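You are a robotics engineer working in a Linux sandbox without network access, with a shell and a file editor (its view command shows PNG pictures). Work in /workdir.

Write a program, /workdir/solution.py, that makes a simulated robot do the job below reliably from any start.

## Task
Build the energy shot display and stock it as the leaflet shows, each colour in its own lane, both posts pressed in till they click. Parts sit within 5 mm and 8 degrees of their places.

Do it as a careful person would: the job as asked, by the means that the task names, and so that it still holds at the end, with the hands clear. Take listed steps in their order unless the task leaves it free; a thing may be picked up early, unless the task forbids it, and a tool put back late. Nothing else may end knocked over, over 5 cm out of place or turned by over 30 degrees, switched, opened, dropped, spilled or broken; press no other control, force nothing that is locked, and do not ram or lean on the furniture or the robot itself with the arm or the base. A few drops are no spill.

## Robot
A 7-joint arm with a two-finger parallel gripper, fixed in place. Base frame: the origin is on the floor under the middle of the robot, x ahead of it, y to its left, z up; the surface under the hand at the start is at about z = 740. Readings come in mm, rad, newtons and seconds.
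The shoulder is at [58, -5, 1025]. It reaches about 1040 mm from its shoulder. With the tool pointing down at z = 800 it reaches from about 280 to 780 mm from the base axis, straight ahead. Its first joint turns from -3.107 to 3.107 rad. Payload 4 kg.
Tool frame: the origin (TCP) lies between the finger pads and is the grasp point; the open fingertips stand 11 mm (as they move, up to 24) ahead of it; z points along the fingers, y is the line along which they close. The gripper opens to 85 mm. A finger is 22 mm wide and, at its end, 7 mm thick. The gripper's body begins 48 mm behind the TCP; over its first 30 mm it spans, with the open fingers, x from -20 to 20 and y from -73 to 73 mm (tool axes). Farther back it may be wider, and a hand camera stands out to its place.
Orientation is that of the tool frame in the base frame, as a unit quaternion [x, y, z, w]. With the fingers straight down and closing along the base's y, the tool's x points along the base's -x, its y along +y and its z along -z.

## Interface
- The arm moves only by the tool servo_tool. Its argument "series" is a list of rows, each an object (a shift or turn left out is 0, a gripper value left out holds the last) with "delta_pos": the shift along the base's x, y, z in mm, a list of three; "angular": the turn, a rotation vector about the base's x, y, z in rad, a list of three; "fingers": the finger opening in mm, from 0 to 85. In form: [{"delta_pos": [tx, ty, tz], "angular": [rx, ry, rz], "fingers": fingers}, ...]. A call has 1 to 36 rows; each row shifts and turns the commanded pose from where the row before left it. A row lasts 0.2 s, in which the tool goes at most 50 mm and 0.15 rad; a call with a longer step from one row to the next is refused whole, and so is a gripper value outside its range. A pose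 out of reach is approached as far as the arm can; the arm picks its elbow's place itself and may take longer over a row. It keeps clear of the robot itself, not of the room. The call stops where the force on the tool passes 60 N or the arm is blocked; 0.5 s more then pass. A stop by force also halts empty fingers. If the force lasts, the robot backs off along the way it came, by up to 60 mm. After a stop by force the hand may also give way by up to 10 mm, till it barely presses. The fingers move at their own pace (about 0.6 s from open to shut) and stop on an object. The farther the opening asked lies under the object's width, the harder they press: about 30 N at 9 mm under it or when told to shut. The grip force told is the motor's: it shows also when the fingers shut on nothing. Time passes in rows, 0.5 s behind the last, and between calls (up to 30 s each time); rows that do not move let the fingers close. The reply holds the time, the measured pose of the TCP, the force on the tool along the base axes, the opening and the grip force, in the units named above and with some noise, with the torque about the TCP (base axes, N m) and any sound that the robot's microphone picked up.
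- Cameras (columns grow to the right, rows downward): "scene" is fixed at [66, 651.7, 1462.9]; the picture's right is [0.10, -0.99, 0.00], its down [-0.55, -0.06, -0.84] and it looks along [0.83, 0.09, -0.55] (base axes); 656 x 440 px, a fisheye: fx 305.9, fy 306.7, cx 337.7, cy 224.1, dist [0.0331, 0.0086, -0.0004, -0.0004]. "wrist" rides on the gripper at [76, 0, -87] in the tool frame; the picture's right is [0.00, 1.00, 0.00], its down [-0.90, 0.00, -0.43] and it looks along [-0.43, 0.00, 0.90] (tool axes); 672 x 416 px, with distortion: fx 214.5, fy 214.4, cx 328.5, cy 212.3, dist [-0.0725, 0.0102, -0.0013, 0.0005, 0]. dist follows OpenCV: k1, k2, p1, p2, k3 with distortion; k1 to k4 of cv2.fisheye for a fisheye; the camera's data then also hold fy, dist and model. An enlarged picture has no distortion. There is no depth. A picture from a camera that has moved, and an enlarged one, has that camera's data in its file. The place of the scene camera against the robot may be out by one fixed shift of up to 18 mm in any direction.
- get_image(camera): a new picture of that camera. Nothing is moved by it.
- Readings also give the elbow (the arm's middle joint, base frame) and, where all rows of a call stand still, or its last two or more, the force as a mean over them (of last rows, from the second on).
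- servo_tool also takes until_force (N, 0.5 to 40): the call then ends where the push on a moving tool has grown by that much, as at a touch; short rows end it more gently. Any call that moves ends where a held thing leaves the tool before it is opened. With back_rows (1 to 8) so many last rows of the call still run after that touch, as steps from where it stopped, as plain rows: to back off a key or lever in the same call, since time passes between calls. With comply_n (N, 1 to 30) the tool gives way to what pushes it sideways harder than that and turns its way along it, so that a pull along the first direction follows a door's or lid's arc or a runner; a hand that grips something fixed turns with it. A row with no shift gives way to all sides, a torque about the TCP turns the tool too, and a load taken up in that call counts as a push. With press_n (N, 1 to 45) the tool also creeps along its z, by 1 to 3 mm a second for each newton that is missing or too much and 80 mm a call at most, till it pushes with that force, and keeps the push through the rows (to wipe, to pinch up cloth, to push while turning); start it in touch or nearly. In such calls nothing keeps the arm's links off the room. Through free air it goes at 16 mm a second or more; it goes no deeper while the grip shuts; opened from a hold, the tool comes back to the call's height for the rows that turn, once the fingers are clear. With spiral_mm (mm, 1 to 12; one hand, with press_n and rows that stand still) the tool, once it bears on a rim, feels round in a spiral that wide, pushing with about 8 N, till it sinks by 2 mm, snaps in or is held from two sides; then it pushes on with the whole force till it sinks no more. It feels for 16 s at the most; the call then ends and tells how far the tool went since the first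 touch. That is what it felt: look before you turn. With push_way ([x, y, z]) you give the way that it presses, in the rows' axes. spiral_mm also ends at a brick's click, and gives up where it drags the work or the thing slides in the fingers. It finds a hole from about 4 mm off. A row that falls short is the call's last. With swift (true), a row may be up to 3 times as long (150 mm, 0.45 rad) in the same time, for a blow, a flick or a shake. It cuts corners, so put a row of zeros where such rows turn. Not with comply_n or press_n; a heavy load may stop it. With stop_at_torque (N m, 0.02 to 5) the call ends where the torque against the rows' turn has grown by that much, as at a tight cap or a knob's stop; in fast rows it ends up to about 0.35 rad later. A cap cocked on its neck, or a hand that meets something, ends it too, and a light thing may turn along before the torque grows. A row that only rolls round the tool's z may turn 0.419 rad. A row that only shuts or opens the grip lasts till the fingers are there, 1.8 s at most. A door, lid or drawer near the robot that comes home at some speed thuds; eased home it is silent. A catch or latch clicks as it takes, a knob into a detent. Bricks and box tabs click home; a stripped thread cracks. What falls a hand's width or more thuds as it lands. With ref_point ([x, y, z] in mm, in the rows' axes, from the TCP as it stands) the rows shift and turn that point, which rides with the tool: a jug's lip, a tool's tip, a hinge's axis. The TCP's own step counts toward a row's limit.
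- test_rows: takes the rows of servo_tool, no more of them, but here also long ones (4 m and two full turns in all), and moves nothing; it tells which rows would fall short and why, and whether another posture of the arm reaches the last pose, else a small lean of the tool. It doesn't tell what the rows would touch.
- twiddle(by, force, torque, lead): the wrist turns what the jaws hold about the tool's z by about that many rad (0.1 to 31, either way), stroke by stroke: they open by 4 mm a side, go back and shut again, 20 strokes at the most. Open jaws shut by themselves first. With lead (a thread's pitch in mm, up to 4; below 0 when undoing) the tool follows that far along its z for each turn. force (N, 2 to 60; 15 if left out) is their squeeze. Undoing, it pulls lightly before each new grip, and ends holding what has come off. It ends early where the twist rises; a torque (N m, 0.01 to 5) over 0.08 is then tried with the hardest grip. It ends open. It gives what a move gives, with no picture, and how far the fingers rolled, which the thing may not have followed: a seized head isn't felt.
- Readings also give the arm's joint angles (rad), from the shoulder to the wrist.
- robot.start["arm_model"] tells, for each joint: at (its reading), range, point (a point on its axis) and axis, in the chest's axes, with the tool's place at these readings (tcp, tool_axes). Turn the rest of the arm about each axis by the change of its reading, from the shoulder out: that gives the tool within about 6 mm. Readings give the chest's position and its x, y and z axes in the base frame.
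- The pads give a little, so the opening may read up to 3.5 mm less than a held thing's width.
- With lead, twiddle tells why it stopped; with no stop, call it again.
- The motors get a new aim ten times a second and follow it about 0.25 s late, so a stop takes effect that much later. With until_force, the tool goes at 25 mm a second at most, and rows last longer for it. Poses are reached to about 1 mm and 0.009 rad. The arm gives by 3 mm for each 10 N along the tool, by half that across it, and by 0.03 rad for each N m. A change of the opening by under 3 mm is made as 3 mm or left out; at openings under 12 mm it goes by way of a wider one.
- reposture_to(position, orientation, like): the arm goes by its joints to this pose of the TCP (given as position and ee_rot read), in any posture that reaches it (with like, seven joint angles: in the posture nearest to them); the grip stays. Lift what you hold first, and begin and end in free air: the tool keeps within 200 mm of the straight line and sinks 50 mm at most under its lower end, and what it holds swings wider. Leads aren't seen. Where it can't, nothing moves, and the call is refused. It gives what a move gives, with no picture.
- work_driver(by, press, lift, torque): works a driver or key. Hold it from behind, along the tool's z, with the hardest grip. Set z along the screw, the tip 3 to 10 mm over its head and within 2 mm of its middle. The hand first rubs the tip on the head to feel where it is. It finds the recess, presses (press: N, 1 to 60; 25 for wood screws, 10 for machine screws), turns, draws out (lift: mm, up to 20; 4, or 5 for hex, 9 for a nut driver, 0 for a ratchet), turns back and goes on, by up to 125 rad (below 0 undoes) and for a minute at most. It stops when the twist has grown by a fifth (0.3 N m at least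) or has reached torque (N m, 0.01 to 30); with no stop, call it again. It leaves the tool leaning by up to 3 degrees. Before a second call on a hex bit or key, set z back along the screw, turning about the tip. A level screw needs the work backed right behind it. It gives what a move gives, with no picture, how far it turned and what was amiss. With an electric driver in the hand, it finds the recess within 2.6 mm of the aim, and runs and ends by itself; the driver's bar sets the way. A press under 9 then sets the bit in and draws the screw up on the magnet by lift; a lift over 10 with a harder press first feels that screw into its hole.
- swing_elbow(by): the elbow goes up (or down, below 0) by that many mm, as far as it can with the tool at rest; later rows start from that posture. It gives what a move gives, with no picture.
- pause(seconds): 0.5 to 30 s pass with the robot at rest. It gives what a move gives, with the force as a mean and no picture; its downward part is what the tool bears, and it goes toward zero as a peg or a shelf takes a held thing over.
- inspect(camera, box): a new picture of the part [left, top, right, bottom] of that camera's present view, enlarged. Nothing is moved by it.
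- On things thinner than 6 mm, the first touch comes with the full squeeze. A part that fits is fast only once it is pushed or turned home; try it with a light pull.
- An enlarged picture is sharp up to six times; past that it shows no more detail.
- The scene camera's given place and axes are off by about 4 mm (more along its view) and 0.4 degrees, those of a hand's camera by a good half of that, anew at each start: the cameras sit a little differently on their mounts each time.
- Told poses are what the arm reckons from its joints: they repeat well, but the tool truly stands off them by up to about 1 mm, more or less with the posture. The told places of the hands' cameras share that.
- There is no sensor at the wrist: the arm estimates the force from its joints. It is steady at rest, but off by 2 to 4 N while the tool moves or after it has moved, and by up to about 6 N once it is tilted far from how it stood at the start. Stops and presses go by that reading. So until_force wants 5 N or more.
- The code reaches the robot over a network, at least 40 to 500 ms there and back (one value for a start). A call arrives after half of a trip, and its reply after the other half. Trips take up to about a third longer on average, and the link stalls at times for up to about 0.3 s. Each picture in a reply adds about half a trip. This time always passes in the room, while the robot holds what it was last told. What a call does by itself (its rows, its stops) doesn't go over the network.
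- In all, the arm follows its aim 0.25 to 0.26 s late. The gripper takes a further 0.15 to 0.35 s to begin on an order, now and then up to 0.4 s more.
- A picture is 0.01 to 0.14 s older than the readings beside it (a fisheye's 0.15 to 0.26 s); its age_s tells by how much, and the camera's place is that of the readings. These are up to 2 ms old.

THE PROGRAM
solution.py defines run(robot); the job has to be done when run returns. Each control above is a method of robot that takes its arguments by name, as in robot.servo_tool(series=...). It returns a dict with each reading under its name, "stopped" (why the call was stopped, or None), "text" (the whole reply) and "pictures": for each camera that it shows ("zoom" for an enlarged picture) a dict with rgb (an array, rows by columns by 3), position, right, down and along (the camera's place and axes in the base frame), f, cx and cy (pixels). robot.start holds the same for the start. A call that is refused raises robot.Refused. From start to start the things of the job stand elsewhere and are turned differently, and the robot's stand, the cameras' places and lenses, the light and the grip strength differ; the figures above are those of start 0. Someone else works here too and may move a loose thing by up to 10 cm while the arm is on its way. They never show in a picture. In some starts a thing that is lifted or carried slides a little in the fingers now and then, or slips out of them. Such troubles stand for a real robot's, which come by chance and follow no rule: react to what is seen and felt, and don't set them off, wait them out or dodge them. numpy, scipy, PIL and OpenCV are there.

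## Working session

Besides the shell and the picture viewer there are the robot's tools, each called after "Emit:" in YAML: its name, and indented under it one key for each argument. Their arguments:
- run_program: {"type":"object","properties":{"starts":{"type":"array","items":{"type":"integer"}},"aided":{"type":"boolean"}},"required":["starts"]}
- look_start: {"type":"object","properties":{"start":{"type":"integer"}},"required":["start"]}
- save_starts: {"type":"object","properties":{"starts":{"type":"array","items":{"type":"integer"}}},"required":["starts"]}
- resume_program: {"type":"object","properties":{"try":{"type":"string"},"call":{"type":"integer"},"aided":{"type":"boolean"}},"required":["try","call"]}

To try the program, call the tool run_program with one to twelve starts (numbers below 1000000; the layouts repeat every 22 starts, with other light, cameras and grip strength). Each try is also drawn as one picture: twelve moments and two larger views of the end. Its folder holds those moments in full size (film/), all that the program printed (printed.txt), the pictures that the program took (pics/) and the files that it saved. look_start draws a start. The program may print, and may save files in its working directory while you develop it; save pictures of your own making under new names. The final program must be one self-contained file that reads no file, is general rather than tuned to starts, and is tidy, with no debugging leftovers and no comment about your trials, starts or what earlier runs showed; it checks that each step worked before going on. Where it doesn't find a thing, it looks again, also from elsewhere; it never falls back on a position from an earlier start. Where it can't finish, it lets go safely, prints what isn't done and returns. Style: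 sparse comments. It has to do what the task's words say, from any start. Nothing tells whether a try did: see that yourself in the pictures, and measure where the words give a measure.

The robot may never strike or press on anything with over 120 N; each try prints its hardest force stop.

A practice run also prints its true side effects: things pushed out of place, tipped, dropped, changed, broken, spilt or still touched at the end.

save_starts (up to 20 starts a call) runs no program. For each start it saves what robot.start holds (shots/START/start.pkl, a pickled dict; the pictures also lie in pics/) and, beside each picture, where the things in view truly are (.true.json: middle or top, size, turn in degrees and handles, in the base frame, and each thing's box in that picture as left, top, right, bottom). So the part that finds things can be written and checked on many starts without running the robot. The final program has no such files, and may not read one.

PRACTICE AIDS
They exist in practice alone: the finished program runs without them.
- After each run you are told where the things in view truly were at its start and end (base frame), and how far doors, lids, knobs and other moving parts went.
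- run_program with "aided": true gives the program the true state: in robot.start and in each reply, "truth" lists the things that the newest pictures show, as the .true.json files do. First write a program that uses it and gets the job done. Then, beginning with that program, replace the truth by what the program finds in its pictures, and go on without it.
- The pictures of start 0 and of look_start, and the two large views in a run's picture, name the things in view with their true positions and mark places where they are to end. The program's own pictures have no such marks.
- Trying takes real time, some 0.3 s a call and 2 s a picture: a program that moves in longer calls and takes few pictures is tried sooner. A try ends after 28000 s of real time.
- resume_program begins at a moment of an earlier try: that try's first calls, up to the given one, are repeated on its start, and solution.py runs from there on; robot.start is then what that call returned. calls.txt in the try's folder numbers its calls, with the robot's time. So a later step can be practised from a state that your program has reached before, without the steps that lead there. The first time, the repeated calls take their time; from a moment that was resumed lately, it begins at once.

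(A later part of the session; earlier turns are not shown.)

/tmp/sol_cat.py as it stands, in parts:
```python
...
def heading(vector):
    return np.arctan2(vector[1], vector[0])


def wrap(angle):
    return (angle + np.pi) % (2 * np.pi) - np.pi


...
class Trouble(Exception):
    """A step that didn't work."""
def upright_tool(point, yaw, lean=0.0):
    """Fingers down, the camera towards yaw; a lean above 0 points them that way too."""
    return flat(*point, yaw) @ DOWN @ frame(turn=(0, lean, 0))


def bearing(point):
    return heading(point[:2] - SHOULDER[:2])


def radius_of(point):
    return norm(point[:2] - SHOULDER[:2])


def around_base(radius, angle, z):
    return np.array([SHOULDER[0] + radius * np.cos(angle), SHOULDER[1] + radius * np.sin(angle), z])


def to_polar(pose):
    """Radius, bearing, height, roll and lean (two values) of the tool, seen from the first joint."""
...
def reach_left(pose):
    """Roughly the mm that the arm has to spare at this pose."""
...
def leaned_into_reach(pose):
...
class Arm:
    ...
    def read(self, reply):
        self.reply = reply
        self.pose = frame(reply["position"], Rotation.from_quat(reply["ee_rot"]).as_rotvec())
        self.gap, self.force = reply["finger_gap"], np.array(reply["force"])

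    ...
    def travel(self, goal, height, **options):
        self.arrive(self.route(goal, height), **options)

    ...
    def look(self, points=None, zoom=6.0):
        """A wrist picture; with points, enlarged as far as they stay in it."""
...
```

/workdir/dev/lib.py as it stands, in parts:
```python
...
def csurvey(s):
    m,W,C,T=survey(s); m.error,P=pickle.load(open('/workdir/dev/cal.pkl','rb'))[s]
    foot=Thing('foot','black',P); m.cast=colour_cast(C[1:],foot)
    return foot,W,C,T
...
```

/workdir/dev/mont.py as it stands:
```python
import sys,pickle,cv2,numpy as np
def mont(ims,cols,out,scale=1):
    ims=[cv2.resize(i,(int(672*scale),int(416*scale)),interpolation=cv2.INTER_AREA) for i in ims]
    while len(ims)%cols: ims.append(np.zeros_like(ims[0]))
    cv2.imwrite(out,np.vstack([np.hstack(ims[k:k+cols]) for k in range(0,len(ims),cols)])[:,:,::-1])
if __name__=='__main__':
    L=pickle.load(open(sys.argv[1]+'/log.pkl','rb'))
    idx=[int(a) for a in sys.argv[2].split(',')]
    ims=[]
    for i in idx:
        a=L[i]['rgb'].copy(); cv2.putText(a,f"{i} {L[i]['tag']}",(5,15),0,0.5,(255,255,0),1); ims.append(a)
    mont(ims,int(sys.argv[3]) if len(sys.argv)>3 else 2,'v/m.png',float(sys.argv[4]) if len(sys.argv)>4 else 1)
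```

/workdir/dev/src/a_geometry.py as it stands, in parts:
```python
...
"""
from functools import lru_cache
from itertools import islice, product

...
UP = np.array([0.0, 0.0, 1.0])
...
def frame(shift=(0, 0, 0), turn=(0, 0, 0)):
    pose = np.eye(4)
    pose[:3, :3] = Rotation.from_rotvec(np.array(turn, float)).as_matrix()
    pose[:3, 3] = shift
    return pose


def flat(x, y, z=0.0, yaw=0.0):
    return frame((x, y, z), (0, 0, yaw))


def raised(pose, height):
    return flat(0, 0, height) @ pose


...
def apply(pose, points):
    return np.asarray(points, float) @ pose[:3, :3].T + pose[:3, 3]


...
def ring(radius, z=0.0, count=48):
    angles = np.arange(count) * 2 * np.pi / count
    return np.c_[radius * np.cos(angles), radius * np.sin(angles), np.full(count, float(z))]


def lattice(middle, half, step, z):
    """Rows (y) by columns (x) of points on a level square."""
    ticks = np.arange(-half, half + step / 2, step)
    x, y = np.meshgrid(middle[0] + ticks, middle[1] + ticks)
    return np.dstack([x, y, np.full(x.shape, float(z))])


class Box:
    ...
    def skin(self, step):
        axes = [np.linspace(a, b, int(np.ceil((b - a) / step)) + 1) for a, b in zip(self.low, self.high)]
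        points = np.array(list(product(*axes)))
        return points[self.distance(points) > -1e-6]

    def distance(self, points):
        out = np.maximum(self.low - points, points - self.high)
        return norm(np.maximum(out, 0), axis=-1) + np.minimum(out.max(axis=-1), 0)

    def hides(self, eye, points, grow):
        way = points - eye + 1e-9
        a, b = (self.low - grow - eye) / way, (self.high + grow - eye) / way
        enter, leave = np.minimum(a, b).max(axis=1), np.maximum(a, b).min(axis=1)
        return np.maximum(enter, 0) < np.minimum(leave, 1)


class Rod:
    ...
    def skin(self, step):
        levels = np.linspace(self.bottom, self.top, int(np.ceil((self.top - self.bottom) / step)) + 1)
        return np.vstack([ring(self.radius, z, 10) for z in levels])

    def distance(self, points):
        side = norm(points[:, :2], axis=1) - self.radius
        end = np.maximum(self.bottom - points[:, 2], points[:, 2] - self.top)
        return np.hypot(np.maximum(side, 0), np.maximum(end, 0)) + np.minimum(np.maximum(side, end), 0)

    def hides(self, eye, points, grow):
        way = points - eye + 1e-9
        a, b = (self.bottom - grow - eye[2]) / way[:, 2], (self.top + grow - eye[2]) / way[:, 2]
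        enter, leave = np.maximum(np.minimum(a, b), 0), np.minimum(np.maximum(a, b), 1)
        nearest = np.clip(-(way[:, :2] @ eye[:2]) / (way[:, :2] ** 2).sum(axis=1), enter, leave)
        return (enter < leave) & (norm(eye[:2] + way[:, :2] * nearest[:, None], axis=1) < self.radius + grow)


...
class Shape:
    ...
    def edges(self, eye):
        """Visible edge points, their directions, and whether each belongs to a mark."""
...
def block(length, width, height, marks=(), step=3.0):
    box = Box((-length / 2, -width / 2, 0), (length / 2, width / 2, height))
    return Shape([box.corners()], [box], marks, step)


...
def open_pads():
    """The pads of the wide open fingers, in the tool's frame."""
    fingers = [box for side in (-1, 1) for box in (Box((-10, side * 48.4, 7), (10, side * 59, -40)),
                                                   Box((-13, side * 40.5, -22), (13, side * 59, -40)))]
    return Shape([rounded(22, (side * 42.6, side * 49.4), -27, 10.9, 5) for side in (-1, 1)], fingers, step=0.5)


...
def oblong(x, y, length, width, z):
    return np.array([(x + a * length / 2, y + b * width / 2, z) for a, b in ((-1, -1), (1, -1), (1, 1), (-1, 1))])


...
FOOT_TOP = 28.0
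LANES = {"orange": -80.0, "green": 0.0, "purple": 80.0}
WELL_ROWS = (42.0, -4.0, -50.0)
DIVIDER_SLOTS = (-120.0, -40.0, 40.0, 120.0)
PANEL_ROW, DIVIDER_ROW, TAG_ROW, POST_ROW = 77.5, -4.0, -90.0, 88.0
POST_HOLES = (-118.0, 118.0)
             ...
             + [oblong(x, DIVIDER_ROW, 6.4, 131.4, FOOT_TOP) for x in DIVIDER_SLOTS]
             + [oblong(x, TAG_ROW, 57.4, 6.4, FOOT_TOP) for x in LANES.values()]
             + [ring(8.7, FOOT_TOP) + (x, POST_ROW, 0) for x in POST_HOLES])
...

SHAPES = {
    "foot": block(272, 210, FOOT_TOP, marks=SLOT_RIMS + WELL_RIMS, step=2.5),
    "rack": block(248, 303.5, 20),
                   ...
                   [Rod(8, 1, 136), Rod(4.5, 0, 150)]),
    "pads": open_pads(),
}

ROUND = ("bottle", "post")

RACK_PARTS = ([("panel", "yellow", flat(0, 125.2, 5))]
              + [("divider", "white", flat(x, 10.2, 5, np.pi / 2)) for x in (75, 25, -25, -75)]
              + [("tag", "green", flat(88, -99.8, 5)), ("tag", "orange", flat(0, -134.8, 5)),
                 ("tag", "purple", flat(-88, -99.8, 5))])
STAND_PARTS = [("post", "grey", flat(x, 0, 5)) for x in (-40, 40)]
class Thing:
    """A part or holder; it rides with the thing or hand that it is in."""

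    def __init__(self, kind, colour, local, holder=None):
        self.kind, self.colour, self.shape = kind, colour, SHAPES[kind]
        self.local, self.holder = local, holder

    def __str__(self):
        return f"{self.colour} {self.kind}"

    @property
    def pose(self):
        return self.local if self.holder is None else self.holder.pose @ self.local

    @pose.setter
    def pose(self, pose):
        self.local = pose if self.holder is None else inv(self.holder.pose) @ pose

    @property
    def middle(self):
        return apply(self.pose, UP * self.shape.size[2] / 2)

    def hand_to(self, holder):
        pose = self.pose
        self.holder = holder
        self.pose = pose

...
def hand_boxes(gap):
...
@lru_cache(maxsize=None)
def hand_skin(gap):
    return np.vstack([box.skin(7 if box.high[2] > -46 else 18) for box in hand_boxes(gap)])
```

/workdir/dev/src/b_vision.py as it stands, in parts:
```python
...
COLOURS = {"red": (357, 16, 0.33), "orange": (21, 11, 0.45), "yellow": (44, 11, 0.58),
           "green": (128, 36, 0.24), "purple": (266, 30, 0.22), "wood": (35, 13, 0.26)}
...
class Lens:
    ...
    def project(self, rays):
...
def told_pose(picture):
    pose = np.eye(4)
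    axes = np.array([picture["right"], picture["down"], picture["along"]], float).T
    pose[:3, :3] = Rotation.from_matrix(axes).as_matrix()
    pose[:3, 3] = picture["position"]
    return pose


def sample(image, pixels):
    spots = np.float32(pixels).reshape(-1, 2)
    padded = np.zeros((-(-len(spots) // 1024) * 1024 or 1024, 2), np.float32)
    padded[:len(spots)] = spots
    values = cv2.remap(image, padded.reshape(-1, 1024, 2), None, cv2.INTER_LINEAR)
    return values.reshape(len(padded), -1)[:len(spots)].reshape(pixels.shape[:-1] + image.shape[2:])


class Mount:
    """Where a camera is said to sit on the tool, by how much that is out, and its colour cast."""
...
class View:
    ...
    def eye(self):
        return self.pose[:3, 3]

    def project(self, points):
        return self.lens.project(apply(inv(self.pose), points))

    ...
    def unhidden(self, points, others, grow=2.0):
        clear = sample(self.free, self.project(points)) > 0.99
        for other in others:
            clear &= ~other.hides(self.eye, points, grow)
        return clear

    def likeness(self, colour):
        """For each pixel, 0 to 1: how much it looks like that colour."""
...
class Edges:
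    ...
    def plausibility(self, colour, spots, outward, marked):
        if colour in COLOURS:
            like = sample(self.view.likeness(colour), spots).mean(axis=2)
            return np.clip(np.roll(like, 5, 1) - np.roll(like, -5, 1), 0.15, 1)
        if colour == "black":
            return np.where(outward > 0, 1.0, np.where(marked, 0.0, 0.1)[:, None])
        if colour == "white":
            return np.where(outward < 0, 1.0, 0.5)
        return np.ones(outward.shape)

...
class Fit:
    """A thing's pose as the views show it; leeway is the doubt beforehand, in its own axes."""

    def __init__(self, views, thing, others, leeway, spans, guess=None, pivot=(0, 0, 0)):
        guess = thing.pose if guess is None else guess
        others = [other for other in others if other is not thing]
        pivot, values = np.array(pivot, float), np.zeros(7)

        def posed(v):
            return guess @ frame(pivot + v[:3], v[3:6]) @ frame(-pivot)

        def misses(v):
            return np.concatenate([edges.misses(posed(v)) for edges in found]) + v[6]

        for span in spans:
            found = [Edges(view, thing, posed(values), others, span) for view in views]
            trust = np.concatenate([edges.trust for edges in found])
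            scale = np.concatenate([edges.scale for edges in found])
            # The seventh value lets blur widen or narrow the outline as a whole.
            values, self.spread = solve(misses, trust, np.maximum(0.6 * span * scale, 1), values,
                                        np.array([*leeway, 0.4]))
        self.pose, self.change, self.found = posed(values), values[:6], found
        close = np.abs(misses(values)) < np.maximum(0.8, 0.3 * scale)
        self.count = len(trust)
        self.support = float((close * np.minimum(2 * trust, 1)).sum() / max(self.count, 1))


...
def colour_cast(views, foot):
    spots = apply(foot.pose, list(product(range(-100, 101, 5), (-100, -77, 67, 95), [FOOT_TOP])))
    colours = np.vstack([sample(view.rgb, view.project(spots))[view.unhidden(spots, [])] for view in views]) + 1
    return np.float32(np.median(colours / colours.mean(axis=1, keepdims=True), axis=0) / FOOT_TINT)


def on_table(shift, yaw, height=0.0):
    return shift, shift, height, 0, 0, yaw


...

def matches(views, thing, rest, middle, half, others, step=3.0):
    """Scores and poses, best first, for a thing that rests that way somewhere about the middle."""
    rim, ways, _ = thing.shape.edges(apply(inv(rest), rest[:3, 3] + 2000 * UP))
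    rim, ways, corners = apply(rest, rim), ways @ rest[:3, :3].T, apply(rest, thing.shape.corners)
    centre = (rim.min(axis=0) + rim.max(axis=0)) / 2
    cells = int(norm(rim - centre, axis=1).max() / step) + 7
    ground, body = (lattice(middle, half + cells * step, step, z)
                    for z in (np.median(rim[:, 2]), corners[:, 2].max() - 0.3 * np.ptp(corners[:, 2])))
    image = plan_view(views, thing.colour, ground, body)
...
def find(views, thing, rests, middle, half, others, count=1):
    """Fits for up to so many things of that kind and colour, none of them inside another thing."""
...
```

```bash
cd /workdir/dev && python3 - <<'EOF'
s=open('src/a_geometry.py').read()
s=s.replace('''    "pads": open_pads(),
''','''    "pads": open_pads(),
    "leaflet": block(424, 2, 302, marks=[PLAN_RIM]),
    "bar": block(90, 2, 8, step=1.5),
''')
s=s.replace('''
SHAPES = {''','''
# The leaflet's view from above: its rim, its three lanes of bottles and its red bar.
LEAFLET_REST = frame(turn=(-np.pi / 6, 0, 0))
PLAN_RIM = oblong(137, 45, 90, 65, -1)[:, [0, 2, 1]]
PLAN_LANES = np.array([[(x + dx, -1, z) for dx in (-3, 0, 3) for z in range(24, 61, 2)] for x in (111, 137, 163)])
PLAN_BAR = flat(*apply(LEAFLET_REST, (137, -1, 77.5)) - 8 * UP)

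SHAPES = {''')
open('src/a_geometry.py','w').write(s)
s=open('src/b_vision.py').read()
s=s.replace('''            return np.where(outward < 0, 1.0, 0.5)''','''            return np.where((outward > 0) == marked[:, None], 1.0, 0.5)''')
s=s.replace('''    for other in others:
        best[other.distance(places) < 2] = 0
''','''    if thing.colour in COLOURS and thing.colour != "wood":
        best *= cv2.dilate(image[cells:-cells, cells:-cells, 2], np.ones((9, 9))).ravel() > 0.1
    for other in others:
        best[other.distance(places) < 2] = 0
''')
open('src/b_vision.py','w').write(s)
EOF
cat > t_leaf.py <<'EOF'
from lib import *
TH=pickle.load(open('things.pkl','rb')); ims=[]
for s in range(22,42):
    foot,W,C,T=csurvey(s); z=foot.pose[2,3]; t=time.time(); things=[Thing(*a) for a in TH[s]]
    leaf=Thing('leaflet','white',np.eye(4)); fits=[]
    for sc,P in islice(matches(W,Thing('bar','red',np.eye(4)),flat(0,0,z+PLAN_BAR[2,3]),foot.pose[:3,3],620,things),4):
        if P[:2,1]@P[:2,3]<0: P=P@flat(0,0,0,np.pi)
        f=Fit(W,leaf,things,(6,6,4,0.02,0.03,0.05),(14,9,5,3),P@inv(PLAN_BAR)@LEAFLET_REST,PLAN_RIM.mean(0)); f.sc=sc; fits.append(f)
    f=max(fits,key=lambda f:f.support)
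    L=np.array([[sum(sample(v.likeness(c)*v.free,v.project(apply(f.pose,l))).mean() for v in W) for l in PLAN_LANES] for c in ('orange','green','purple')])
    print(s,[(round(f.sc,2),round(f.support,2)) for f in fits],f.change[:3],np.degrees(f.change[3:]),L.round(1).tolist(),round(time.time()-t))
    g=apply(f.pose@frame(turn=(np.pi/2,0,0)),lattice((137,45),90,1,1))[::-1]
    a=[sample(v.free,v.project(g))[...,None] for v in W]
    ims.append(sum(sample(v.rgb,v.project(g))*k for v,k in zip(W,a))/(sum(a)+1e-3))
im=np.vstack([np.hstack(ims[:10]),np.hstack(ims[10:])])
cv2.imwrite('/workdir/v/m.png',np.uint8(im[:,:,::-1]))
m=np.mean(ims,0).mean(2)
for name,p,o in (('x',m[80:110].mean(0),47),('z',m[::-1,70:110].mean(1),-45)):
    d=np.gradient(p); print(name,[(i+o,round(d[i])) for i in range(1,180) if abs(d[i])>4 and abs(d[i])>=max(abs(d[i-1]),abs(d[i+1]))])
EOF
python3 t_leaf.py | sed 's/np.float64//g'
```

```text
22 [((1.06), 0.22), ((0.99), 0.23), ((0.96), 0.19), ((0.94), 0.9)] [ 2.31 -6.71  4.73] [-2.23  0.38 -1.89] [[0.6000000238418579, 0.0, 0.0], [0.0, 2.200000047683716, 0.0], [0.0, 0.0, 2.0]] 3
23 [((0.89), 0.88), ((0.86), 0.21), ((0.73), 0.17), ((0.72), 0.23)] [-1.53 -3.71  2.59] [-1.05 -0.69 -1.91] [[1.0, 0.0, 0.0], [0.0, 1.2000000476837158, 0.0], [0.0, 0.0, 1.2999999523162842]] 3
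24 [((1.11), 0.24), ((1.07), 0.22), ((1.05), 0.23), ((1.0), 0.21)] [-5.37  0.47 -2.41] [-0.1   1.42 -0.93] [[0.0, 0.0, 0.0], [0.0, 0.0, 0.0], [0.0, 0.0, 0.0]] 2
25 [((0.8), 0.28), ((0.79), 0.92), ((0.77), 0.32), ((0.74), 0.3)] [ 4.65 -4.58  2.77] [-0.43 -0.35  0.11] [[2.0, 0.0, 0.0], [0.0, 3.700000047683716, 0.0], [0.0, 0.0, 1.100000023841858]] 2
26 [((1.08), 0.92), ((0.94), 0.36), ((0.9), 0.38), ((0.88), 0.3)] [ 2.4  -6.74  2.98] [-1.38 -0.79 -0.94] [[1.7999999523162842, 0.0, 0.0], [0.0, 1.600000023841858, 0.0], [0.0, 0.0, 1.899999976158142]] 3
27 [((1.03), 0.19), ((0.93), 0.2), ((0.88), 0.26), ((0.87), 0.18)] [-9.84 -1.05 13.21] [ 1.58 -0.25  0.02] [[0.0, 0.0, 0.0], [0.0, 0.0, 0.0], [0.0, 0.0, 0.0]] 3
28 [((0.95), 0.92), ((0.7), 0.38), ((0.65), 0.32), ((0.64), 0.35)] [ 1.09 -4.34  2.69] [-1.32 -0.26 -1.  ] [[1.7999999523162842, 0.0, 0.0], [0.0, 2.200000047683716, 0.0], [0.0, 0.0, 0.6000000238418579]] 3
29 [((1.09), 0.88), ((1.0), 0.27), ((0.99), 0.25), ((0.97), 0.2)] [-2.2  -5.68  4.64] [-1.63  0.24 -2.18] [[1.7000000476837158, 0.0, 0.0], [0.0, 1.2999999523162842, 0.0], [0.0, 0.0, 2.5999999046325684]] 3
30 [((1.04), 0.88), ((0.74), 0.24), ((0.71), 0.2), ((0.66), 0.25)] [ 0.6  -5.99  4.41] [-1.46 -0.66 -0.65] [[1.7000000476837158, 0.0, 0.0], [0.0, 1.899999976158142, 0.0], [0.0, 0.0, 0.8999999761581421]] 2
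31 [((1.07), 0.3), ((0.97), 0.35), ((0.97), 0.86), ((0.93), 0.3)] [ 0.25 -6.79  3.86] [-2.12 -0.23 -1.26] [[1.399999976158142, 0.0, 0.0], [0.0, 2.200000047683716, 0.0], [0.0, 0.0, 1.600000023841858]] 2
32 [((0.91), 0.42), ((0.88), 0.35), ((0.84), 0.36), ((0.83), 0.9)] [-2.93 -4.89  4.36] [-1.5   0.18 -1.68] [[2.799999952316284, 0.0, 0.0], [0.0, 2.799999952316284, 0.0], [0.0, 0.0, 0.6000000238418579]] 2
33 [((1.02), 0.9), ((1.02), 0.26), ((1.0), 0.25), ((0.96), 0.16)] [-2.09 -4.38  4.46] [-1.97  0.86 -2.94] [[1.899999976158142, 0.0, 0.0], [0.0, 1.5, 0.0], [0.0, 0.0, 1.7999999523162842]] 2
34 [((1.02), 0.38), ((0.99), 0.43), ((0.97), 0.26), ((0.94), 0.9)] [-3.05 -5.78  4.82] [-1.7   0.93 -3.48] [[1.899999976158142, 0.0, 0.0], [0.0, 2.4000000953674316, 0.0], [0.0, 0.0, 0.8999999761581421]] 2
35 [((0.96), 0.91), ((0.83), 0.29), ((0.78), 0.27), ((0.76), 0.25)] [ 6.27 -5.27  4.49] [-1.27 -1.58  0.98] [[2.5, 0.0, 0.0], [0.0, 2.5999999046325684, 0.0], [0.0, 0.0, 1.2999999523162842]] 2
36 [((0.91), 0.28), ((0.89), 0.34), ((0.88), 0.96), ((0.84), 0.3)] [ 6.97 -4.63  4.69] [-1.55 -1.61  0.91] [[1.2000000476837158, 0.0, 0.0], [0.0, 2.5999999046325684, 0.0], [0.0, 0.0, 1.399999976158142]] 3
37 [((1.01), 0.22), ((1.0), 0.25), ((0.97), 0.23), ((0.96), 0.27)] [  4.36   0.11 -13.24] [-1.4  -0.72  0.08] [[0.0, 0.0, 0.0], [0.0, 0.0, 0.0], [0.0, 0.0, 0.0]] 2
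38 [((0.84), 0.94), ((0.83), 0.25), ((0.78), 0.19), ((0.72), 0.16)] [ 4.04 -6.27  3.72] [-1.42 -1.6   1.34] [[0.699999988079071, 0.0, 0.0], [0.0, 2.200000047683716, 0.0], [0.0, 0.0, 3.0999999046325684]] 3
39 [((0.96), 0.17), ((0.95), 0.17), ((0.89), 0.12), ((0.89), 0.15)] [ -4.2    0.69 -15.74] [-0.46 -0.29 -1.18] [[0.0, 0.0, 0.0], [0.0, 0.0, 0.0], [0.0, 0.0, 0.0]] 3
40 [((0.99), 0.2), ((0.98), 0.23), ((0.96), 0.18), ((0.96), 0.79)] [-1.49 -5.26  3.84] [-1.66  1.1  -3.38] [[2.200000047683716, 0.0, 0.0], [0.0, 2.799999952316284, 0.0], [0.0, 0.0, 1.7000000476837158]] 2
41 [((1.0), 0.88), ((0.78), 0.16), ((0.71), 0.17), ((0.7), 0.17)] [ 2.12 -6.98  3.58] [-1.62  0.01 -1.19] [[1.399999976158142, 0.0, 0.0], [0.0, 1.7999999523162842, 0.0], [0.0, 0.0, 1.2999999523162842]] 3
x [(67, -4), (71, 4), (92, -18), (99, -7), (121, 8), (125, -8), (147, 8), (151, -8), (173, 7), (181, 19), (213, -9)]
z [(0, 9), (11, -19), (69, 6), (78, 24), (83, -12), (92, 8), (101, -7), (131, 5), (133, 5)]
```

View /workdir/v/m.png

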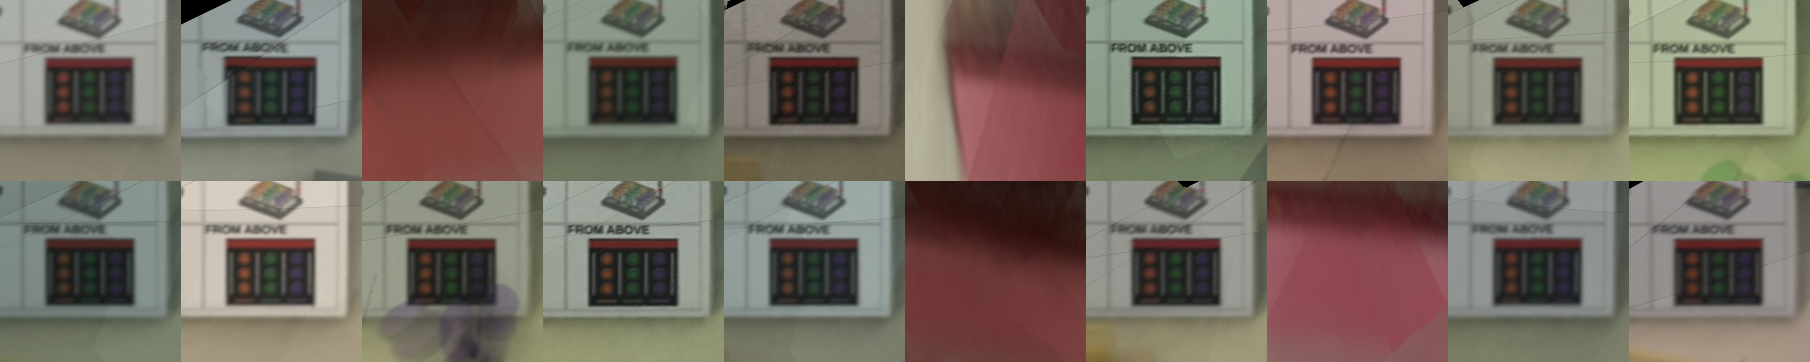

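```bash
cd /workdir/dev && python3 - <<'EOF'
s=open('src/a_geometry.py').read()
s=s.replace("LEAFLET_REST = frame(turn=(-np.pi / 6, 0, 0))","LEAFLET_REST = frame((0, 0, 5), (-0.555, 0, 0))")
s=s.replace("oblong(137, 45, 90, 65, -1)","oblong(136.5, 44.5, 89, 67, -1)").replace("(111, 137, 163)","(110, 136, 162)")
s=s.replace('LANES = {"orange": -80.0, "green": 0.0, "purple": 80.0}','FLAVOURS = ("orange", "green", "purple")\nLANES = (-80.0, 0.0, 80.0)').replace("LANES.values()","LANES")
s=s.replace("from itertools import islice, product","from itertools import islice, permutations, product")
s=s.replace('''    def hand_to(self, holder):''','''    @property
    def corners(self):
        return apply(self.pose, self.shape.corners)

    def hand_to(self, holder):''')
open('src/a_geometry.py','w').write(s)
s=open('src/b_vision.py').read()
s=s.replace('''leeway is the doubt beforehand, in its own axes."""

    def __init__(self, views, thing, others, leeway, spans, guess=None, pivot=(0, 0, 0)):''','''leeway is the doubt beforehand, in the pivot's axes."""

    def __init__(self, views, thing, others, leeway, spans, guess=None, pivot=np.eye(4)):''')
s=s.replace("pivot, values = np.array(pivot, float), np.zeros(7)","values = np.zeros(7)")
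s=s.replace("return guess @ frame(pivot + v[:3], v[3:6]) @ frame(-pivot)","return guess @ pivot @ frame(v[:3], v[3:6]) @ inv(pivot)")
open('src/b_vision.py','w').write(s)
EOF
cat > src/d_bench.py <<'EOF'


# ---------------------------------------------------------------- what stands where

# Seen from the foot's bearing: angle, roll and lean of the views over the table.
SURVEY = (((0, 0, 0.2), (0.42, 0, 0.25), (0.42, 1.57, 0.25), (-0.42, 0, 0.25), (-0.42, -1.57, 0.35)),
          ((-0.55, -0.7, 0.3), (-0.2, 0.8, 0.35), (0.2, -0.8, 0.35), (0.7, 0.4, 0.3)))


class Bench:
    def __init__(self, arm):
        self.arm, self.table = arm, 740.0
        self.foot = Thing("foot", "black", np.eye(4))
        self.things, self.lanes = [self.foot], {}

    def view_from(self, point, roll, lean, points=None):
        tool = leaned_into_reach(upright_tool(point, bearing(point) + roll, lean))
        self.arm.travel(tool, self.table + 220, gap=85)
        return self.arm.look(points)

    def spot_foot(self, view, half):
        for fit in find([view], self.foot, [flat(0, 0, self.table)], view.tool[:3, 3], half, []):
            fit = max((Fit([view], self.foot, [], on_table(8, 0.06, 10), (6, 3, 1.5), fit.pose @ flat(0, 0, 0, turn))
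                       for turn in (0, np.pi)), key=lambda fit: fit.support)
            self.foot.pose = fit.pose
            return fit.support
        return 0

    def find_foot(self):
        view = self.arm.look()
        for angle in (0.6, 0, 1.2, -0.5, 0.3):
            if self.spot_foot(view, 500) > 0.5:
                middle = self.foot.pose[:3, 3]
                view = self.view_from(around_base(min(radius_of(middle), 520), bearing(middle), 1040), 0, 0.2)
                if self.spot_foot(view, 200) > 0.7 and self.calibrate() > 0.8:
                    self.table = self.foot.pose[2, 3]
                    return
            view = self.view_from(around_base(480, angle, 1100), 0, 0.2)
        raise Trouble("the display's foot isn't to be seen")

    def calibrate(self):
        arm, foot_views, pad_views = self.arm, [], []
        middle = self.foot.pose[:3, 3]
        for roll in (-2.0, 0, 2.0):
            point = apply(flat(*middle, bearing(middle) + roll), (-45, 0, 200))
            foot_views.append(self.view_from(point, roll, 0.1, middle + ring(120)))
            pad_views.append(arm.look(apply(arm.pose, SHAPES["pads"].corners * 1.1)))
            pad_views[-1].free[:] = 1
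        agreement = calibrate(arm.mount, self.foot, foot_views, pad_views)
        arm.mount.cast = colour_cast(foot_views, self.foot)
        return agreement

    def survey(self):
        self.find_foot()
        middle, views = self.foot.pose[:3, 3], []
        for stations in SURVEY:
            for angle, roll, lean in stations:
                point = around_base(min(radius_of(middle), 520) - 10, bearing(middle) + angle, self.table + 335)
                views.append(self.view_from(point, roll, lean))
            try:
                return self.take_stock(views)
            except Trouble:
                if stations is SURVEY[-1]:
                    raise

    def add(self, views, kind, colour, count=1):
        fits = find(views, Thing(kind, colour, np.eye(4)), [flat(0, 0, self.table)], self.foot.pose[:3, 3], 640,
                    self.things, count)
        if len(fits) < count or fits[-1].score < 0.38:
            raise Trouble(f"not every {colour} {kind} is to be seen")
        self.things += [Thing(kind, colour, fit.pose) for fit in fits]
        return self.things[-1]

    def add_holder(self, views, kind, contents):
        holder = self.add(views, kind, "wood")
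        parts = [Thing(*content, holder) for content in contents]
        self.things += parts

        def support(pose):
            holder.pose = pose
            return np.mean([Fit(views, part, self.things, on_table(3, 0.02), (4, 2)).support for part in parts])

        if support(max((holder.pose, holder.pose @ flat(0, 0, 0, np.pi)), key=support)) < 0.45:
            raise Trouble(f"the parts in the {kind} aren't to be seen")

    def read_leaflet(self, views):
        leaflet, fits = Thing("leaflet", "white", np.eye(4)), []
        bars = matches(views, Thing("bar", "red", np.eye(4)), flat(0, 0, self.table + PLAN_BAR[2, 3]),
                       self.foot.pose[:3, 3], 640, self.things, room=45)
        for (_, bar), turn in product(islice(bars, 4), (0, np.pi)):
            fits.append(Fit(views, leaflet, self.things, (6, 6, 4, 0.02, 0.03, 0.05), (14, 9, 5, 3),
                            bar @ flat(0, 0, 0, turn) @ inv(PLAN_BAR) @ LEAFLET_REST, frame(PLAN_RIM.mean(axis=0))))
        fits = [fit for fit in fits if fit.support > 0.6]
        if not fits:
            raise Trouble("the leaflet isn't to be seen")
        leaflet.pose = max(fits, key=lambda fit: fit.support).pose
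        self.things.append(leaflet)
        shown = {colour: sum(sample(view.likeness(colour) * view.free, view.project(apply(leaflet.pose, PLAN_LANES)))
                             for view in views).mean(axis=1) for colour in FLAVOURS}
        order = max(permutations(FLAVOURS), key=lambda order: sum(shown[c][i] for i, c in enumerate(order)))
        self.lanes = dict(zip(order, LANES))

    def take_stock(self, views):
        self.things = [self.foot]
        self.add_holder(views, "rack", RACK_PARTS)
        self.add(views, "header", "red")
        self.read_leaflet(views)
        for colour in FLAVOURS:
            self.add(views, "bottle", colour, len(WELL_ROWS))
        self.add_holder(views, "stand", STAND_PARTS)

    def clearance(self, points, but=()):
        """The least distance from the points to the table and to the things on it."""
        room = points[:, 2].min() - self.table
        for thing in self.things:
            near = norm(points - thing.middle, axis=1) < norm(thing.shape.size) / 2 + min(room, 40)
            if thing not in but and near.any():
                room = min(room, thing.distance(points[near]).min())
        return min(room, 40)
EOF
python3 - <<'EOF'
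s=open('src/b_vision.py').read()
s=s.replace("def matches(views, thing, rest, middle, half, others, step=3.0):","def matches(views, thing, rest, middle, half, others, room=2.0, step=3.0):").replace("best[other.distance(places) < 2] = 0","best[other.distance(places) < room] = 0")
open('src/b_vision.py','w').write(s)
EOF
cat > t_stock.py <<'EOF'
from lib import *
out={}
for s in range(22,42):
    foot,W,C,T=csurvey(s); t=time.time()
    b=Bench(None)
    d=pickle.load(open(f'/workdir/shots/{s-22}/start.pkl','rb'))
    TT=frame(d['position'],Rotation.from_quat(d['ee_rot']).as_rotvec())
    q=b.spot_foot(View(d['pictures']['wrist'],Mount(inv(TT)@told_pose(d['pictures']['wrist'])),85),500); e=norm(b.foot.pose[:3,3]-foot.pose[:3,3]); t1=time.time()-t
    b.foot=foot; b.table=foot.pose[2,3]
    try: b.take_stock(W)
    except Trouble as x: print(x)
    print(s,round(q,2),round(e),round(t1),b.lanes,len(b.things),[round(Fit(W,p,b.things,on_table(3,0.02),(4,2)).support,2) for p in b.things if p.kind in('post','stand','rack')],round(time.time()-t))
    out[s]=[(t.kind,t.colour,t.pose) for t in b.things]
pickle.dump(out,open('things.pkl','wb'))
EOF
python3 t_stock.py
```

```text
22 0.97 2 4 {'orange': -80.0, 'green': 0.0, 'purple': 80.0} 24 [0.96, 0.93, 0.86, 0.84] 22
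23 0.98 4 3 {'orange': -80.0, 'green': 0.0, 'purple': 80.0} 24 [0.87, 0.9, 0.68, 0.85] 20
24 1.0 2 3 {'orange': -80.0, 'green': 0.0, 'purple': 80.0} 24 [0.81, 0.64, 0.87, 0.83] 19
25 0.99 2 3 {'orange': -80.0, 'green': 0.0, 'purple': 80.0} 24 [0.39, 0.57, 0.9, 0.77] 20
26 1.0 2 3 {'orange': -80.0, 'green': 0.0, 'purple': 80.0} 24 [0.93, 0.94, 0.74, 0.88] 19
27 0.99 1 3 {'orange': -80.0, 'green': 0.0, 'purple': 80.0} 24 [0.77, 0.91, 0.83, 0.83] 20
28 0.92 6 3 {'orange': -80.0, 'green': 0.0, 'purple': 80.0} 24 [0.88, 0.9, 0.93, 0.83] 21
29 0.99 4 3 {'orange': -80.0, 'green': 0.0, 'purple': 80.0} 24 [0.96, 0.95, 0.88, 0.89] 21
30 1.0 5 3 {'orange': -80.0, 'green': 0.0, 'purple': 80.0} 24 [0.86, 0.99, 0.91, 0.8] 21
31 0.96 7 3 {'orange': -80.0, 'green': 0.0, 'purple': 80.0} 24 [0.94, 0.99, 0.92, 0.81] 22
32 1.0 5 3 {'orange': -80.0, 'green': 0.0, 'purple': 80.0} 24 [0.83, 0.87, 0.82, 0.74] 21
33 0.99 2 4 {'orange': -80.0, 'green': 0.0, 'purple': 80.0} 24 [0.93, 0.99, 0.86, 0.81] 23
34 1.0 6 4 {'orange': -80.0, 'green': 0.0, 'purple': 80.0} 24 [0.89, 0.94, 0.82, 0.84] 22
35 0.99 7 4 {'orange': -80.0, 'green': 0.0, 'purple': 80.0} 24 [0.96, 0.96, 0.81, 0.91] 23
36 0.99 4 4 {'orange': -80.0, 'green': 0.0, 'purple': 80.0} 24 [0.91, 0.93, 0.91, 0.75] 23
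37 1.0 2 4 {'orange': -80.0, 'green': 0.0, 'purple': 80.0} 24 [0.9, 0.9, 0.87, 0.83] 22
38 0.97 3 4 {'orange': -80.0, 'green': 0.0, 'purple': 80.0} 24 [0.93, 0.94, 0.87, 0.87] 22
39 0.93 6 3 {'orange': -80.0, 'green': 0.0, 'purple': 80.0} 24 [0.98, 0.97, 0.92, 0.79] 22
40 0.99 5 4 {'orange': -80.0, 'green': 0.0, 'purple': 80.0} 24 [0.78, 0.76, 0.62, 0.7] 22
41 0.97 3 4 {'orange': -80.0, 'green': 0.0, 'purple': 80.0} 24 [0.89, 0.85, 0.89, 0.83] 22
```

```bash
cd /workdir/dev && cat > src/e_plan.py <<'EOF'


# ---------------------------------------------------------------- choosing grips

# Along the part, height, yaw, width, opening to take it, opening to let go, cost.
GRIPS = {
    "panel": [(x, 72, 0, 5, 24, 16, cost) for x, cost in ((28, 0), (0, 0.4), (-28, 0.6), (55, 1.2), (-55, 1.5))],
    "divider": [(x, 50, 0, 5, 24, 16, cost) for x, cost in ((0, 0), (25, 0.3), (-25, 0.6))],
    "header": [(x, 38, 0, 22, 42, 36, cost) for x, cost in ((35, 0), (0, 1), (-35, 2))],
    "tag": [(0, 45, np.pi / 2, 56, 72, 63, 0)],
    "bottle": [(0, 66, 0, 34, 50, 41, 0), (0, 75, 0, 34, 50, 41, 0.5), (0, 101, 0, 26, 40, 33, 2)],
    "post": [(0, 128, 0, 16, 36, 30, 0)],
}
LEANS = np.arange(-7, 8) / 10

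Grip = namedtuple("Grip", "tool width opening release cost")
Plan = namedtuple("Plan", "cost grip start goal")


def grips_of(kind):
    return sorted((Grip(upright_tool((x, 0, z), yaw, lean), *gaps, cost + 3 * abs(lean))
                   for (x, z, yaw, *gaps, cost), lean in product(GRIPS[kind], LEANS)), key=lambda grip: grip.cost)


def twins(kind, pose):
    """The poses in which the part looks just the same."""
    count = 24 if kind in ROUND else 2
    return [pose @ flat(0, 0, 0, 2 * np.pi * i / count) for i in range(count)]


def reach_cost(tool):
    spare = min(reach_left(tool), reach_left(raised(tool, 35)))
    roll = abs(to_polar(tool)[3]) / np.pi
    return np.inf if spare < 0 else max(25 - spare, 0) / 15 + 0.3 * roll + roll ** 6


def room_cost(bench, part, tool, gaps):
    room = bench.clearance(apply(tool, hand_skin(*gaps)), but=[part])
    return np.inf if room < 1.5 else max(9 - room, 0) ** 2 / 25 + max(25 - room, 0) / 60


def sight_cost(bench, part, goal, tool):
    """How much of the part's lower end is hidden just before it goes in."""
    above = raised(goal, 30)
    eye = (raised(tool, 30) @ bench.arm.mount.told)[:3, 3]
    outline = apply(above, part.shape.edges(apply(inv(above), eye))[0])
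    low = outline[outline[:, 2] < outline[:, 2].min() + 20]
    return 2 * np.any([t.hides(eye, low, 2) for t in bench.things if t is not part], axis=0).mean()


def cheapest(poses, grip, limit, further_cost):
    best = (limit, None)
    for cost, pose in sorted(((reach_cost(pose @ grip.tool), pose) for pose in poses), key=lambda pair: pair[0]):
        if cost < best[0]:
            best = min(best, (cost + further_cost(pose, pose @ grip.tool), pose), key=lambda pair: pair[0])
    return best


def best_plan(bench, part, goal):
    """The grip that suits both where the part is and where it goes; None if there is none."""
    best = Plan(np.inf, None, None, None)
    for grip in grips_of(part.kind):
        if grip.cost >= best.cost:
            break
        taking, start = cheapest(twins(part.kind, part.pose), grip, best.cost - grip.cost,
                                 lambda _, tool: room_cost(bench, part, tool, (grip.width, grip.opening)))
        if start is None:
            continue
        putting, end = cheapest(twins(part.kind, goal), grip, best.cost - grip.cost - taking,
                                lambda pose, tool: (room_cost(bench, part, tool, (grip.width, grip.release))
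                                                    + sight_cost(bench, part, pose, tool)))
        if end is not None:
            best = Plan(grip.cost + taking + putting, grip, start, end)
    return best if best.grip else None
EOF
python3 - <<'EOF'
s=open('src/a_geometry.py').read()
s=s.replace("from functools import lru_cache","from collections import namedtuple\nfrom functools import lru_cache")
s=s.replace('''def hand_skin(gap):
    return np.vstack([box.skin(7 if box.high[2] > -46 else 18) for box in hand_boxes(gap)])''','''def hand_skin(*gaps):
    boxes = [box for gap in gaps for box in hand_boxes(gap)]
    return np.unique(np.vstack([box.skin(7 if box.high[2] > -46 else 18) for box in boxes]), axis=0)''')
open('src/a_geometry.py','w').write(s)
EOF
cat >> lib.py <<'EOF'
def bench_of(s):
    class A: pass
    a=A(); a.mount=Mount(pickle.load(open('/workdir/dev/mount.pkl','rb')))
    b=Bench(a); b.things=[Thing(*x) for x in pickle.load(open('/workdir/dev/things.pkl','rb'))[s]]
    b.foot=b.things[0]; b.table=b.foot.pose[2,3]; b.lanes=dict(zip(FLAVOURS,LANES))
    for t in b.things:
        if t.kind in('panel','divider','tag'): t.hand_to([x for x in b.things if x.kind=='rack'][0])
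        if t.kind=='post': t.hand_to([x for x in b.things if x.kind=='stand'][0])
    return b
EOF
cat > t_plan.py <<'EOF'
from lib import *
pickle.dump(survey(22)[0].told,open('mount.pkl','wb'))
for s in range(22,42):
    b=bench_of(s); t=time.time()
    seats=[('panel','yellow',flat(0,PANEL_ROW,8))]+[('divider','white',flat(x,DIVIDER_ROW,8,np.pi/2)) for x in DIVIDER_SLOTS]
    seats+=[('bottle',c,flat(x,y,8)) for y in (-4,42,-50) for c,x in b.lanes.items()]+[('tag',c,flat(x,TAG_ROW,8)) for c,x in b.lanes.items()]
    seats+=[('post','grey',flat(x,POST_ROW,8)) for x in POST_HOLES]+[('header','red',flat(0,POST_ROW,144))]
    line=''
    for k,c,l in seats:
        parts=sorted([p for p in b.things if p.kind==k and p.colour==c and p.holder is not b.foot],key=lambda p:radius_of(p.middle))
        for p in parts:
            plan=best_plan(b,p,b.foot.pose@l)
            if plan: break
        line+=' %s'%k[0]+('%.1f%s'%(plan.cost,'' if abs(plan.grip.tool[2,2])>0.999 else '/%d'%round(10*np.arcsin(plan.grip.tool[2,0]))) if plan else 'XXX')
        p.holder=b.foot; p.local=l
    print(s,round(radius_of(b.foot.middle)),line,round(time.time()-t))
EOF
python3 t_plan.py
```

```text
22 464  p0.5/1 d1.1 d1.1 d1.1 d1.7 b0.2 b0.2 b0.2 b1.3 b1.7/1 b1.3 b1.2 b1.2 b1.2 t1.6 t1.7 t2.0 p0.0 p0.0 h0.4 10
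23 623  p2.0/-5 d1.0 d1.1 d2.3/2 d3.2/4 b0.2 b0.2 b0.5/1 b1.3 b1.6 b1.8/2 b1.2 b1.5 b2.5/3 t1.1 t1.8/1 t3.3/1 p0.0 p0.0 h0.4 10
24 479  p0.9/-1 d1.0 d1.0 d1.0 d1.0 b0.2 b0.2 b0.2 b1.3 b1.8/1 b1.4 b2.3/3 b1.3 b2.1/2 t2.0 t2.2 t1.9 p0.0 p0.0 h0.5 9
25 487  p0.7/-1 d1.0 d1.0 d1.0 d1.0 b0.2 b0.2 b0.2 b1.9/1 b1.8/1 b1.3 b1.9/2 b1.5/1 b1.4 t2.2 t2.1 t1.9 p0.0 p0.0 h0.4 9
26 518  p2.2/-6 d1.0 d1.0 d1.3 d2.2/2 b0.2 b0.3 b0.2 b1.3 b1.7/1 b1.3 b1.2 b2.4/3 b1.3 t1.8 t2.0 t2.3 p0.0 p0.0 h0.4 9
27 454  p1.2/-3 d1.2 d1.2 d1.2 d1.8/1 b0.1 b0.1 b0.1 b1.3 b1.5 b1.3 b1.3 b1.2 b1.7/2 t1.2 t1.2 t1.2 p0.0 p0.0 h0.5 8
28 587  p0.1 d1.2 d1.2 d1.2 d2.6 b0.0 b0.2 b0.0 b1.3 b1.8 b1.3 b1.3 b1.5/1 b1.3 t1.2 t1.2 t1.2 p0.0 p0.6/2 h2.4/6 8
29 448  p0.2 d1.0 d1.0 d1.0 d1.1 b0.6/-1 b0.2 b0.2 b1.3 b1.5 b1.2 b2.3/3 b1.9/2 b1.2 t1.1 t1.1 t1.1 p0.0 p0.0 h0.7 9
30 528  p2.9/-7 d1.0 d1.0 d1.6/1 d2.7/3 b0.2 b0.2 b0.2 b1.3 b1.8/1 b1.3 b2.8/4 b2.3/3 b1.3 t1.9 t2.1 t2.3 p0.0 p0.0 h0.4 10
31 517  p1.5/-3 d1.1 d1.0 d1.3 d2.5/2 b0.3 b0.2 b0.2 b1.3 b1.7/1 b1.7 b1.2 b1.6/2 b1.6/2 t1.8 t2.0 t2.3 p0.0 p0.0 h0.5 8
32 527  p1.1/-2 d1.0 d1.0 d1.0 d1.6 b0.2 b0.3 b0.2 b1.4 b1.8/1 b1.3 b3.0/5 b1.3 b2.8/4 t2.0 t2.3 t2.2 p0.0 p0.0 h0.5 9
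33 439  p0.3 d1.0 d1.0 d1.0 d1.0 b0.2 b0.2 b0.2 b1.3 b1.8/1 b1.3 b1.3 b1.6/2 b1.5/1 t2.3 t2.0 t1.7 p0.0 p0.0 h0.4 9
34 494  pXXX d1.0 d1.0 d1.0 d1.0 b0.2 b0.2 b0.2 b1.3 b1.7/1 b1.8/1 b1.2 b1.2 b2.5/3 t1.7 t1.8 t2.2 p0.0 p0.0 h0.4 10
35 471  p0.5 d1.2 d1.2 d1.2 d2.1/1 b0.1 b0.2 b0.3 b1.2 b1.7 b1.3 b1.2 b2.3/3 b1.2 t1.2 t1.2 t1.2 p0.0 p0.0 h0.3 9
36 542  p3.7/7 d1.1 d1.1 d1.1 d1.6 b0.1 b0.1 b0.1 b1.2 b1.8/1 b1.3 b1.7/2 b1.7/2 b1.2 t1.3 t1.2 t1.3 p0.0 p0.3/1 h0.3 9
37 444  p0.1 d1.1 d1.2 d1.2 d1.2 b0.1 b0.0 b0.1 b1.2 b1.8/1 b1.3 b1.3 b2.4/3 b3.0/4 t1.2 t1.2 t1.2 p0.0 p0.0 h1.0/-2 10
38 655  p5.1/7 d1.1 d1.8/1 d2.9/3 dXXX b0.1 b0.1 b0.7/2 b1.2 b1.8/1 b2.7/3 b1.3 b3.2/5 b1.9/2 t1.3 t1.2 t4.4/-2 p0.0 p1.2/4 h0.9/2 9
39 620  p1.9/6 d1.1 d1.1 d1.5 d4.0/7 b0.2 b0.1 b0.4/1 b1.2 b1.9/2 b1.9/2 b1.2 b2.5/3 b1.2 t1.3 t1.3 t1.3 p0.0 p1.0/3 h0.9 8
40 462  p0.3 d1.0 d1.0 d1.0 d1.0 b0.2 b0.2 b0.3 b1.9/1 b1.8/1 b1.8/1 b2.3/3 b1.8/2 b2.2/2 t2.1 t2.2 t1.9 p0.0 p0.0 h1.1/-2 10
41 537  p1.6/-4 d1.1 d1.1 d2.5/2 d3.5/5 b0.1 b0.1 b0.1 b1.2 b1.7 b1.3 b1.6/1 b1.2 b1.7/2 t1.2 t1.2 t3.0/-2 p0.0 p0.0 h0.3 8
```

```bash
cd /workdir/dev && python3 - <<'EOF'
from lib import *
for s in range(22,42):
    b=bench_of(s); p=[t for t in b.things if t.kind=='panel'][0]
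    def best(kind,P): return max((round(reach_left(raised(q@g.tool,20))),round(np.arcsin(g.tool[2,0]),1),g.tool[0,3]) for g in grips_of(kind) for q in twins(kind,P))
    print(s,round(radius_of(p.middle)),round(np.degrees(wrap(heading(p.pose[:,1])-bearing(p.middle)))),best('panel',p.pose),[best('divider',b.foot.pose@flat(x,-4,8,np.pi/2))[0] for x in (-120,120)],best('panel',b.foot.pose@flat(0,77.5,8))[0],best('header',b.foot.pose@flat(0,88,144))[0],round(np.degrees(wrap(heading(b.foot.pose[:,1])-bearing(b.foot.middle)))))
EOF
```

```text
22 678 -50 (208, np.float64(0.7), np.float64(-55.0)) [224, 227] 212 182 -22
23 783 -41 (75, np.float64(0.7), np.float64(-55.0)) [222, 207] 228 221 155
24 701 -15 (43, np.float64(0.7), np.float64(28.0)) [226, 224] 155 118 2
25 705 -26 (86, np.float64(0.7), np.float64(-55.0)) [228, 226] 154 121 6
26 773 -31 (45, np.float64(0.7), np.float64(-55.0)) [224, 224] 133 104 -11
27 744 -36 (92, np.float64(0.7), np.float64(-55.0)) [144, 177] 228 218 -98
28 635 -40 (210, np.float64(0.7), np.float64(-55.0)) [228, 7] 227 223 90
29 636 -43 (220, np.float64(0.7), np.float64(-55.0)) [223, 226] 201 199 177
30 790 -32 (28, np.float64(0.7), np.float64(-55.0)) [223, 223] 112 80 -7
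31 758 -40 (95, np.float64(0.7), np.float64(-55.0)) [225, 225] 133 103 -11
32 727 -41 (127, np.float64(0.7), np.float64(-55.0)) [226, 220] 110 76 -3
33 648 -21 (118, np.float64(0.7), np.float64(-28.0)) [228, 221] 207 176 10
34 757 -14 (-14, np.float64(0.7), np.float64(28.0)) [228, 228] 161 130 -14
35 705 -52 (190, np.float64(0.7), np.float64(-55.0)) [170, 222] 228 226 -114
36 764 -23 (14, np.float64(0.7), np.float64(-55.0)) [226, 102] 227 226 67
37 610 -30 (189, np.float64(0.7), np.float64(-55.0)) [151, 152] 226 221 85
38 822 -33 (6, np.float64(0.7), np.float64(-55.0)) [207, -33] 225 228 76
39 764 -37 (74, np.float64(0.7), np.float64(-55.0)) [228, 22] 225 226 69
40 629 -23 (141, np.float64(0.7), np.float64(-55.0)) [220, 228] 172 135 4
41 781 -45 (93, np.float64(0.7), np.float64(-55.0)) [112, 227] 228 221 -114
```

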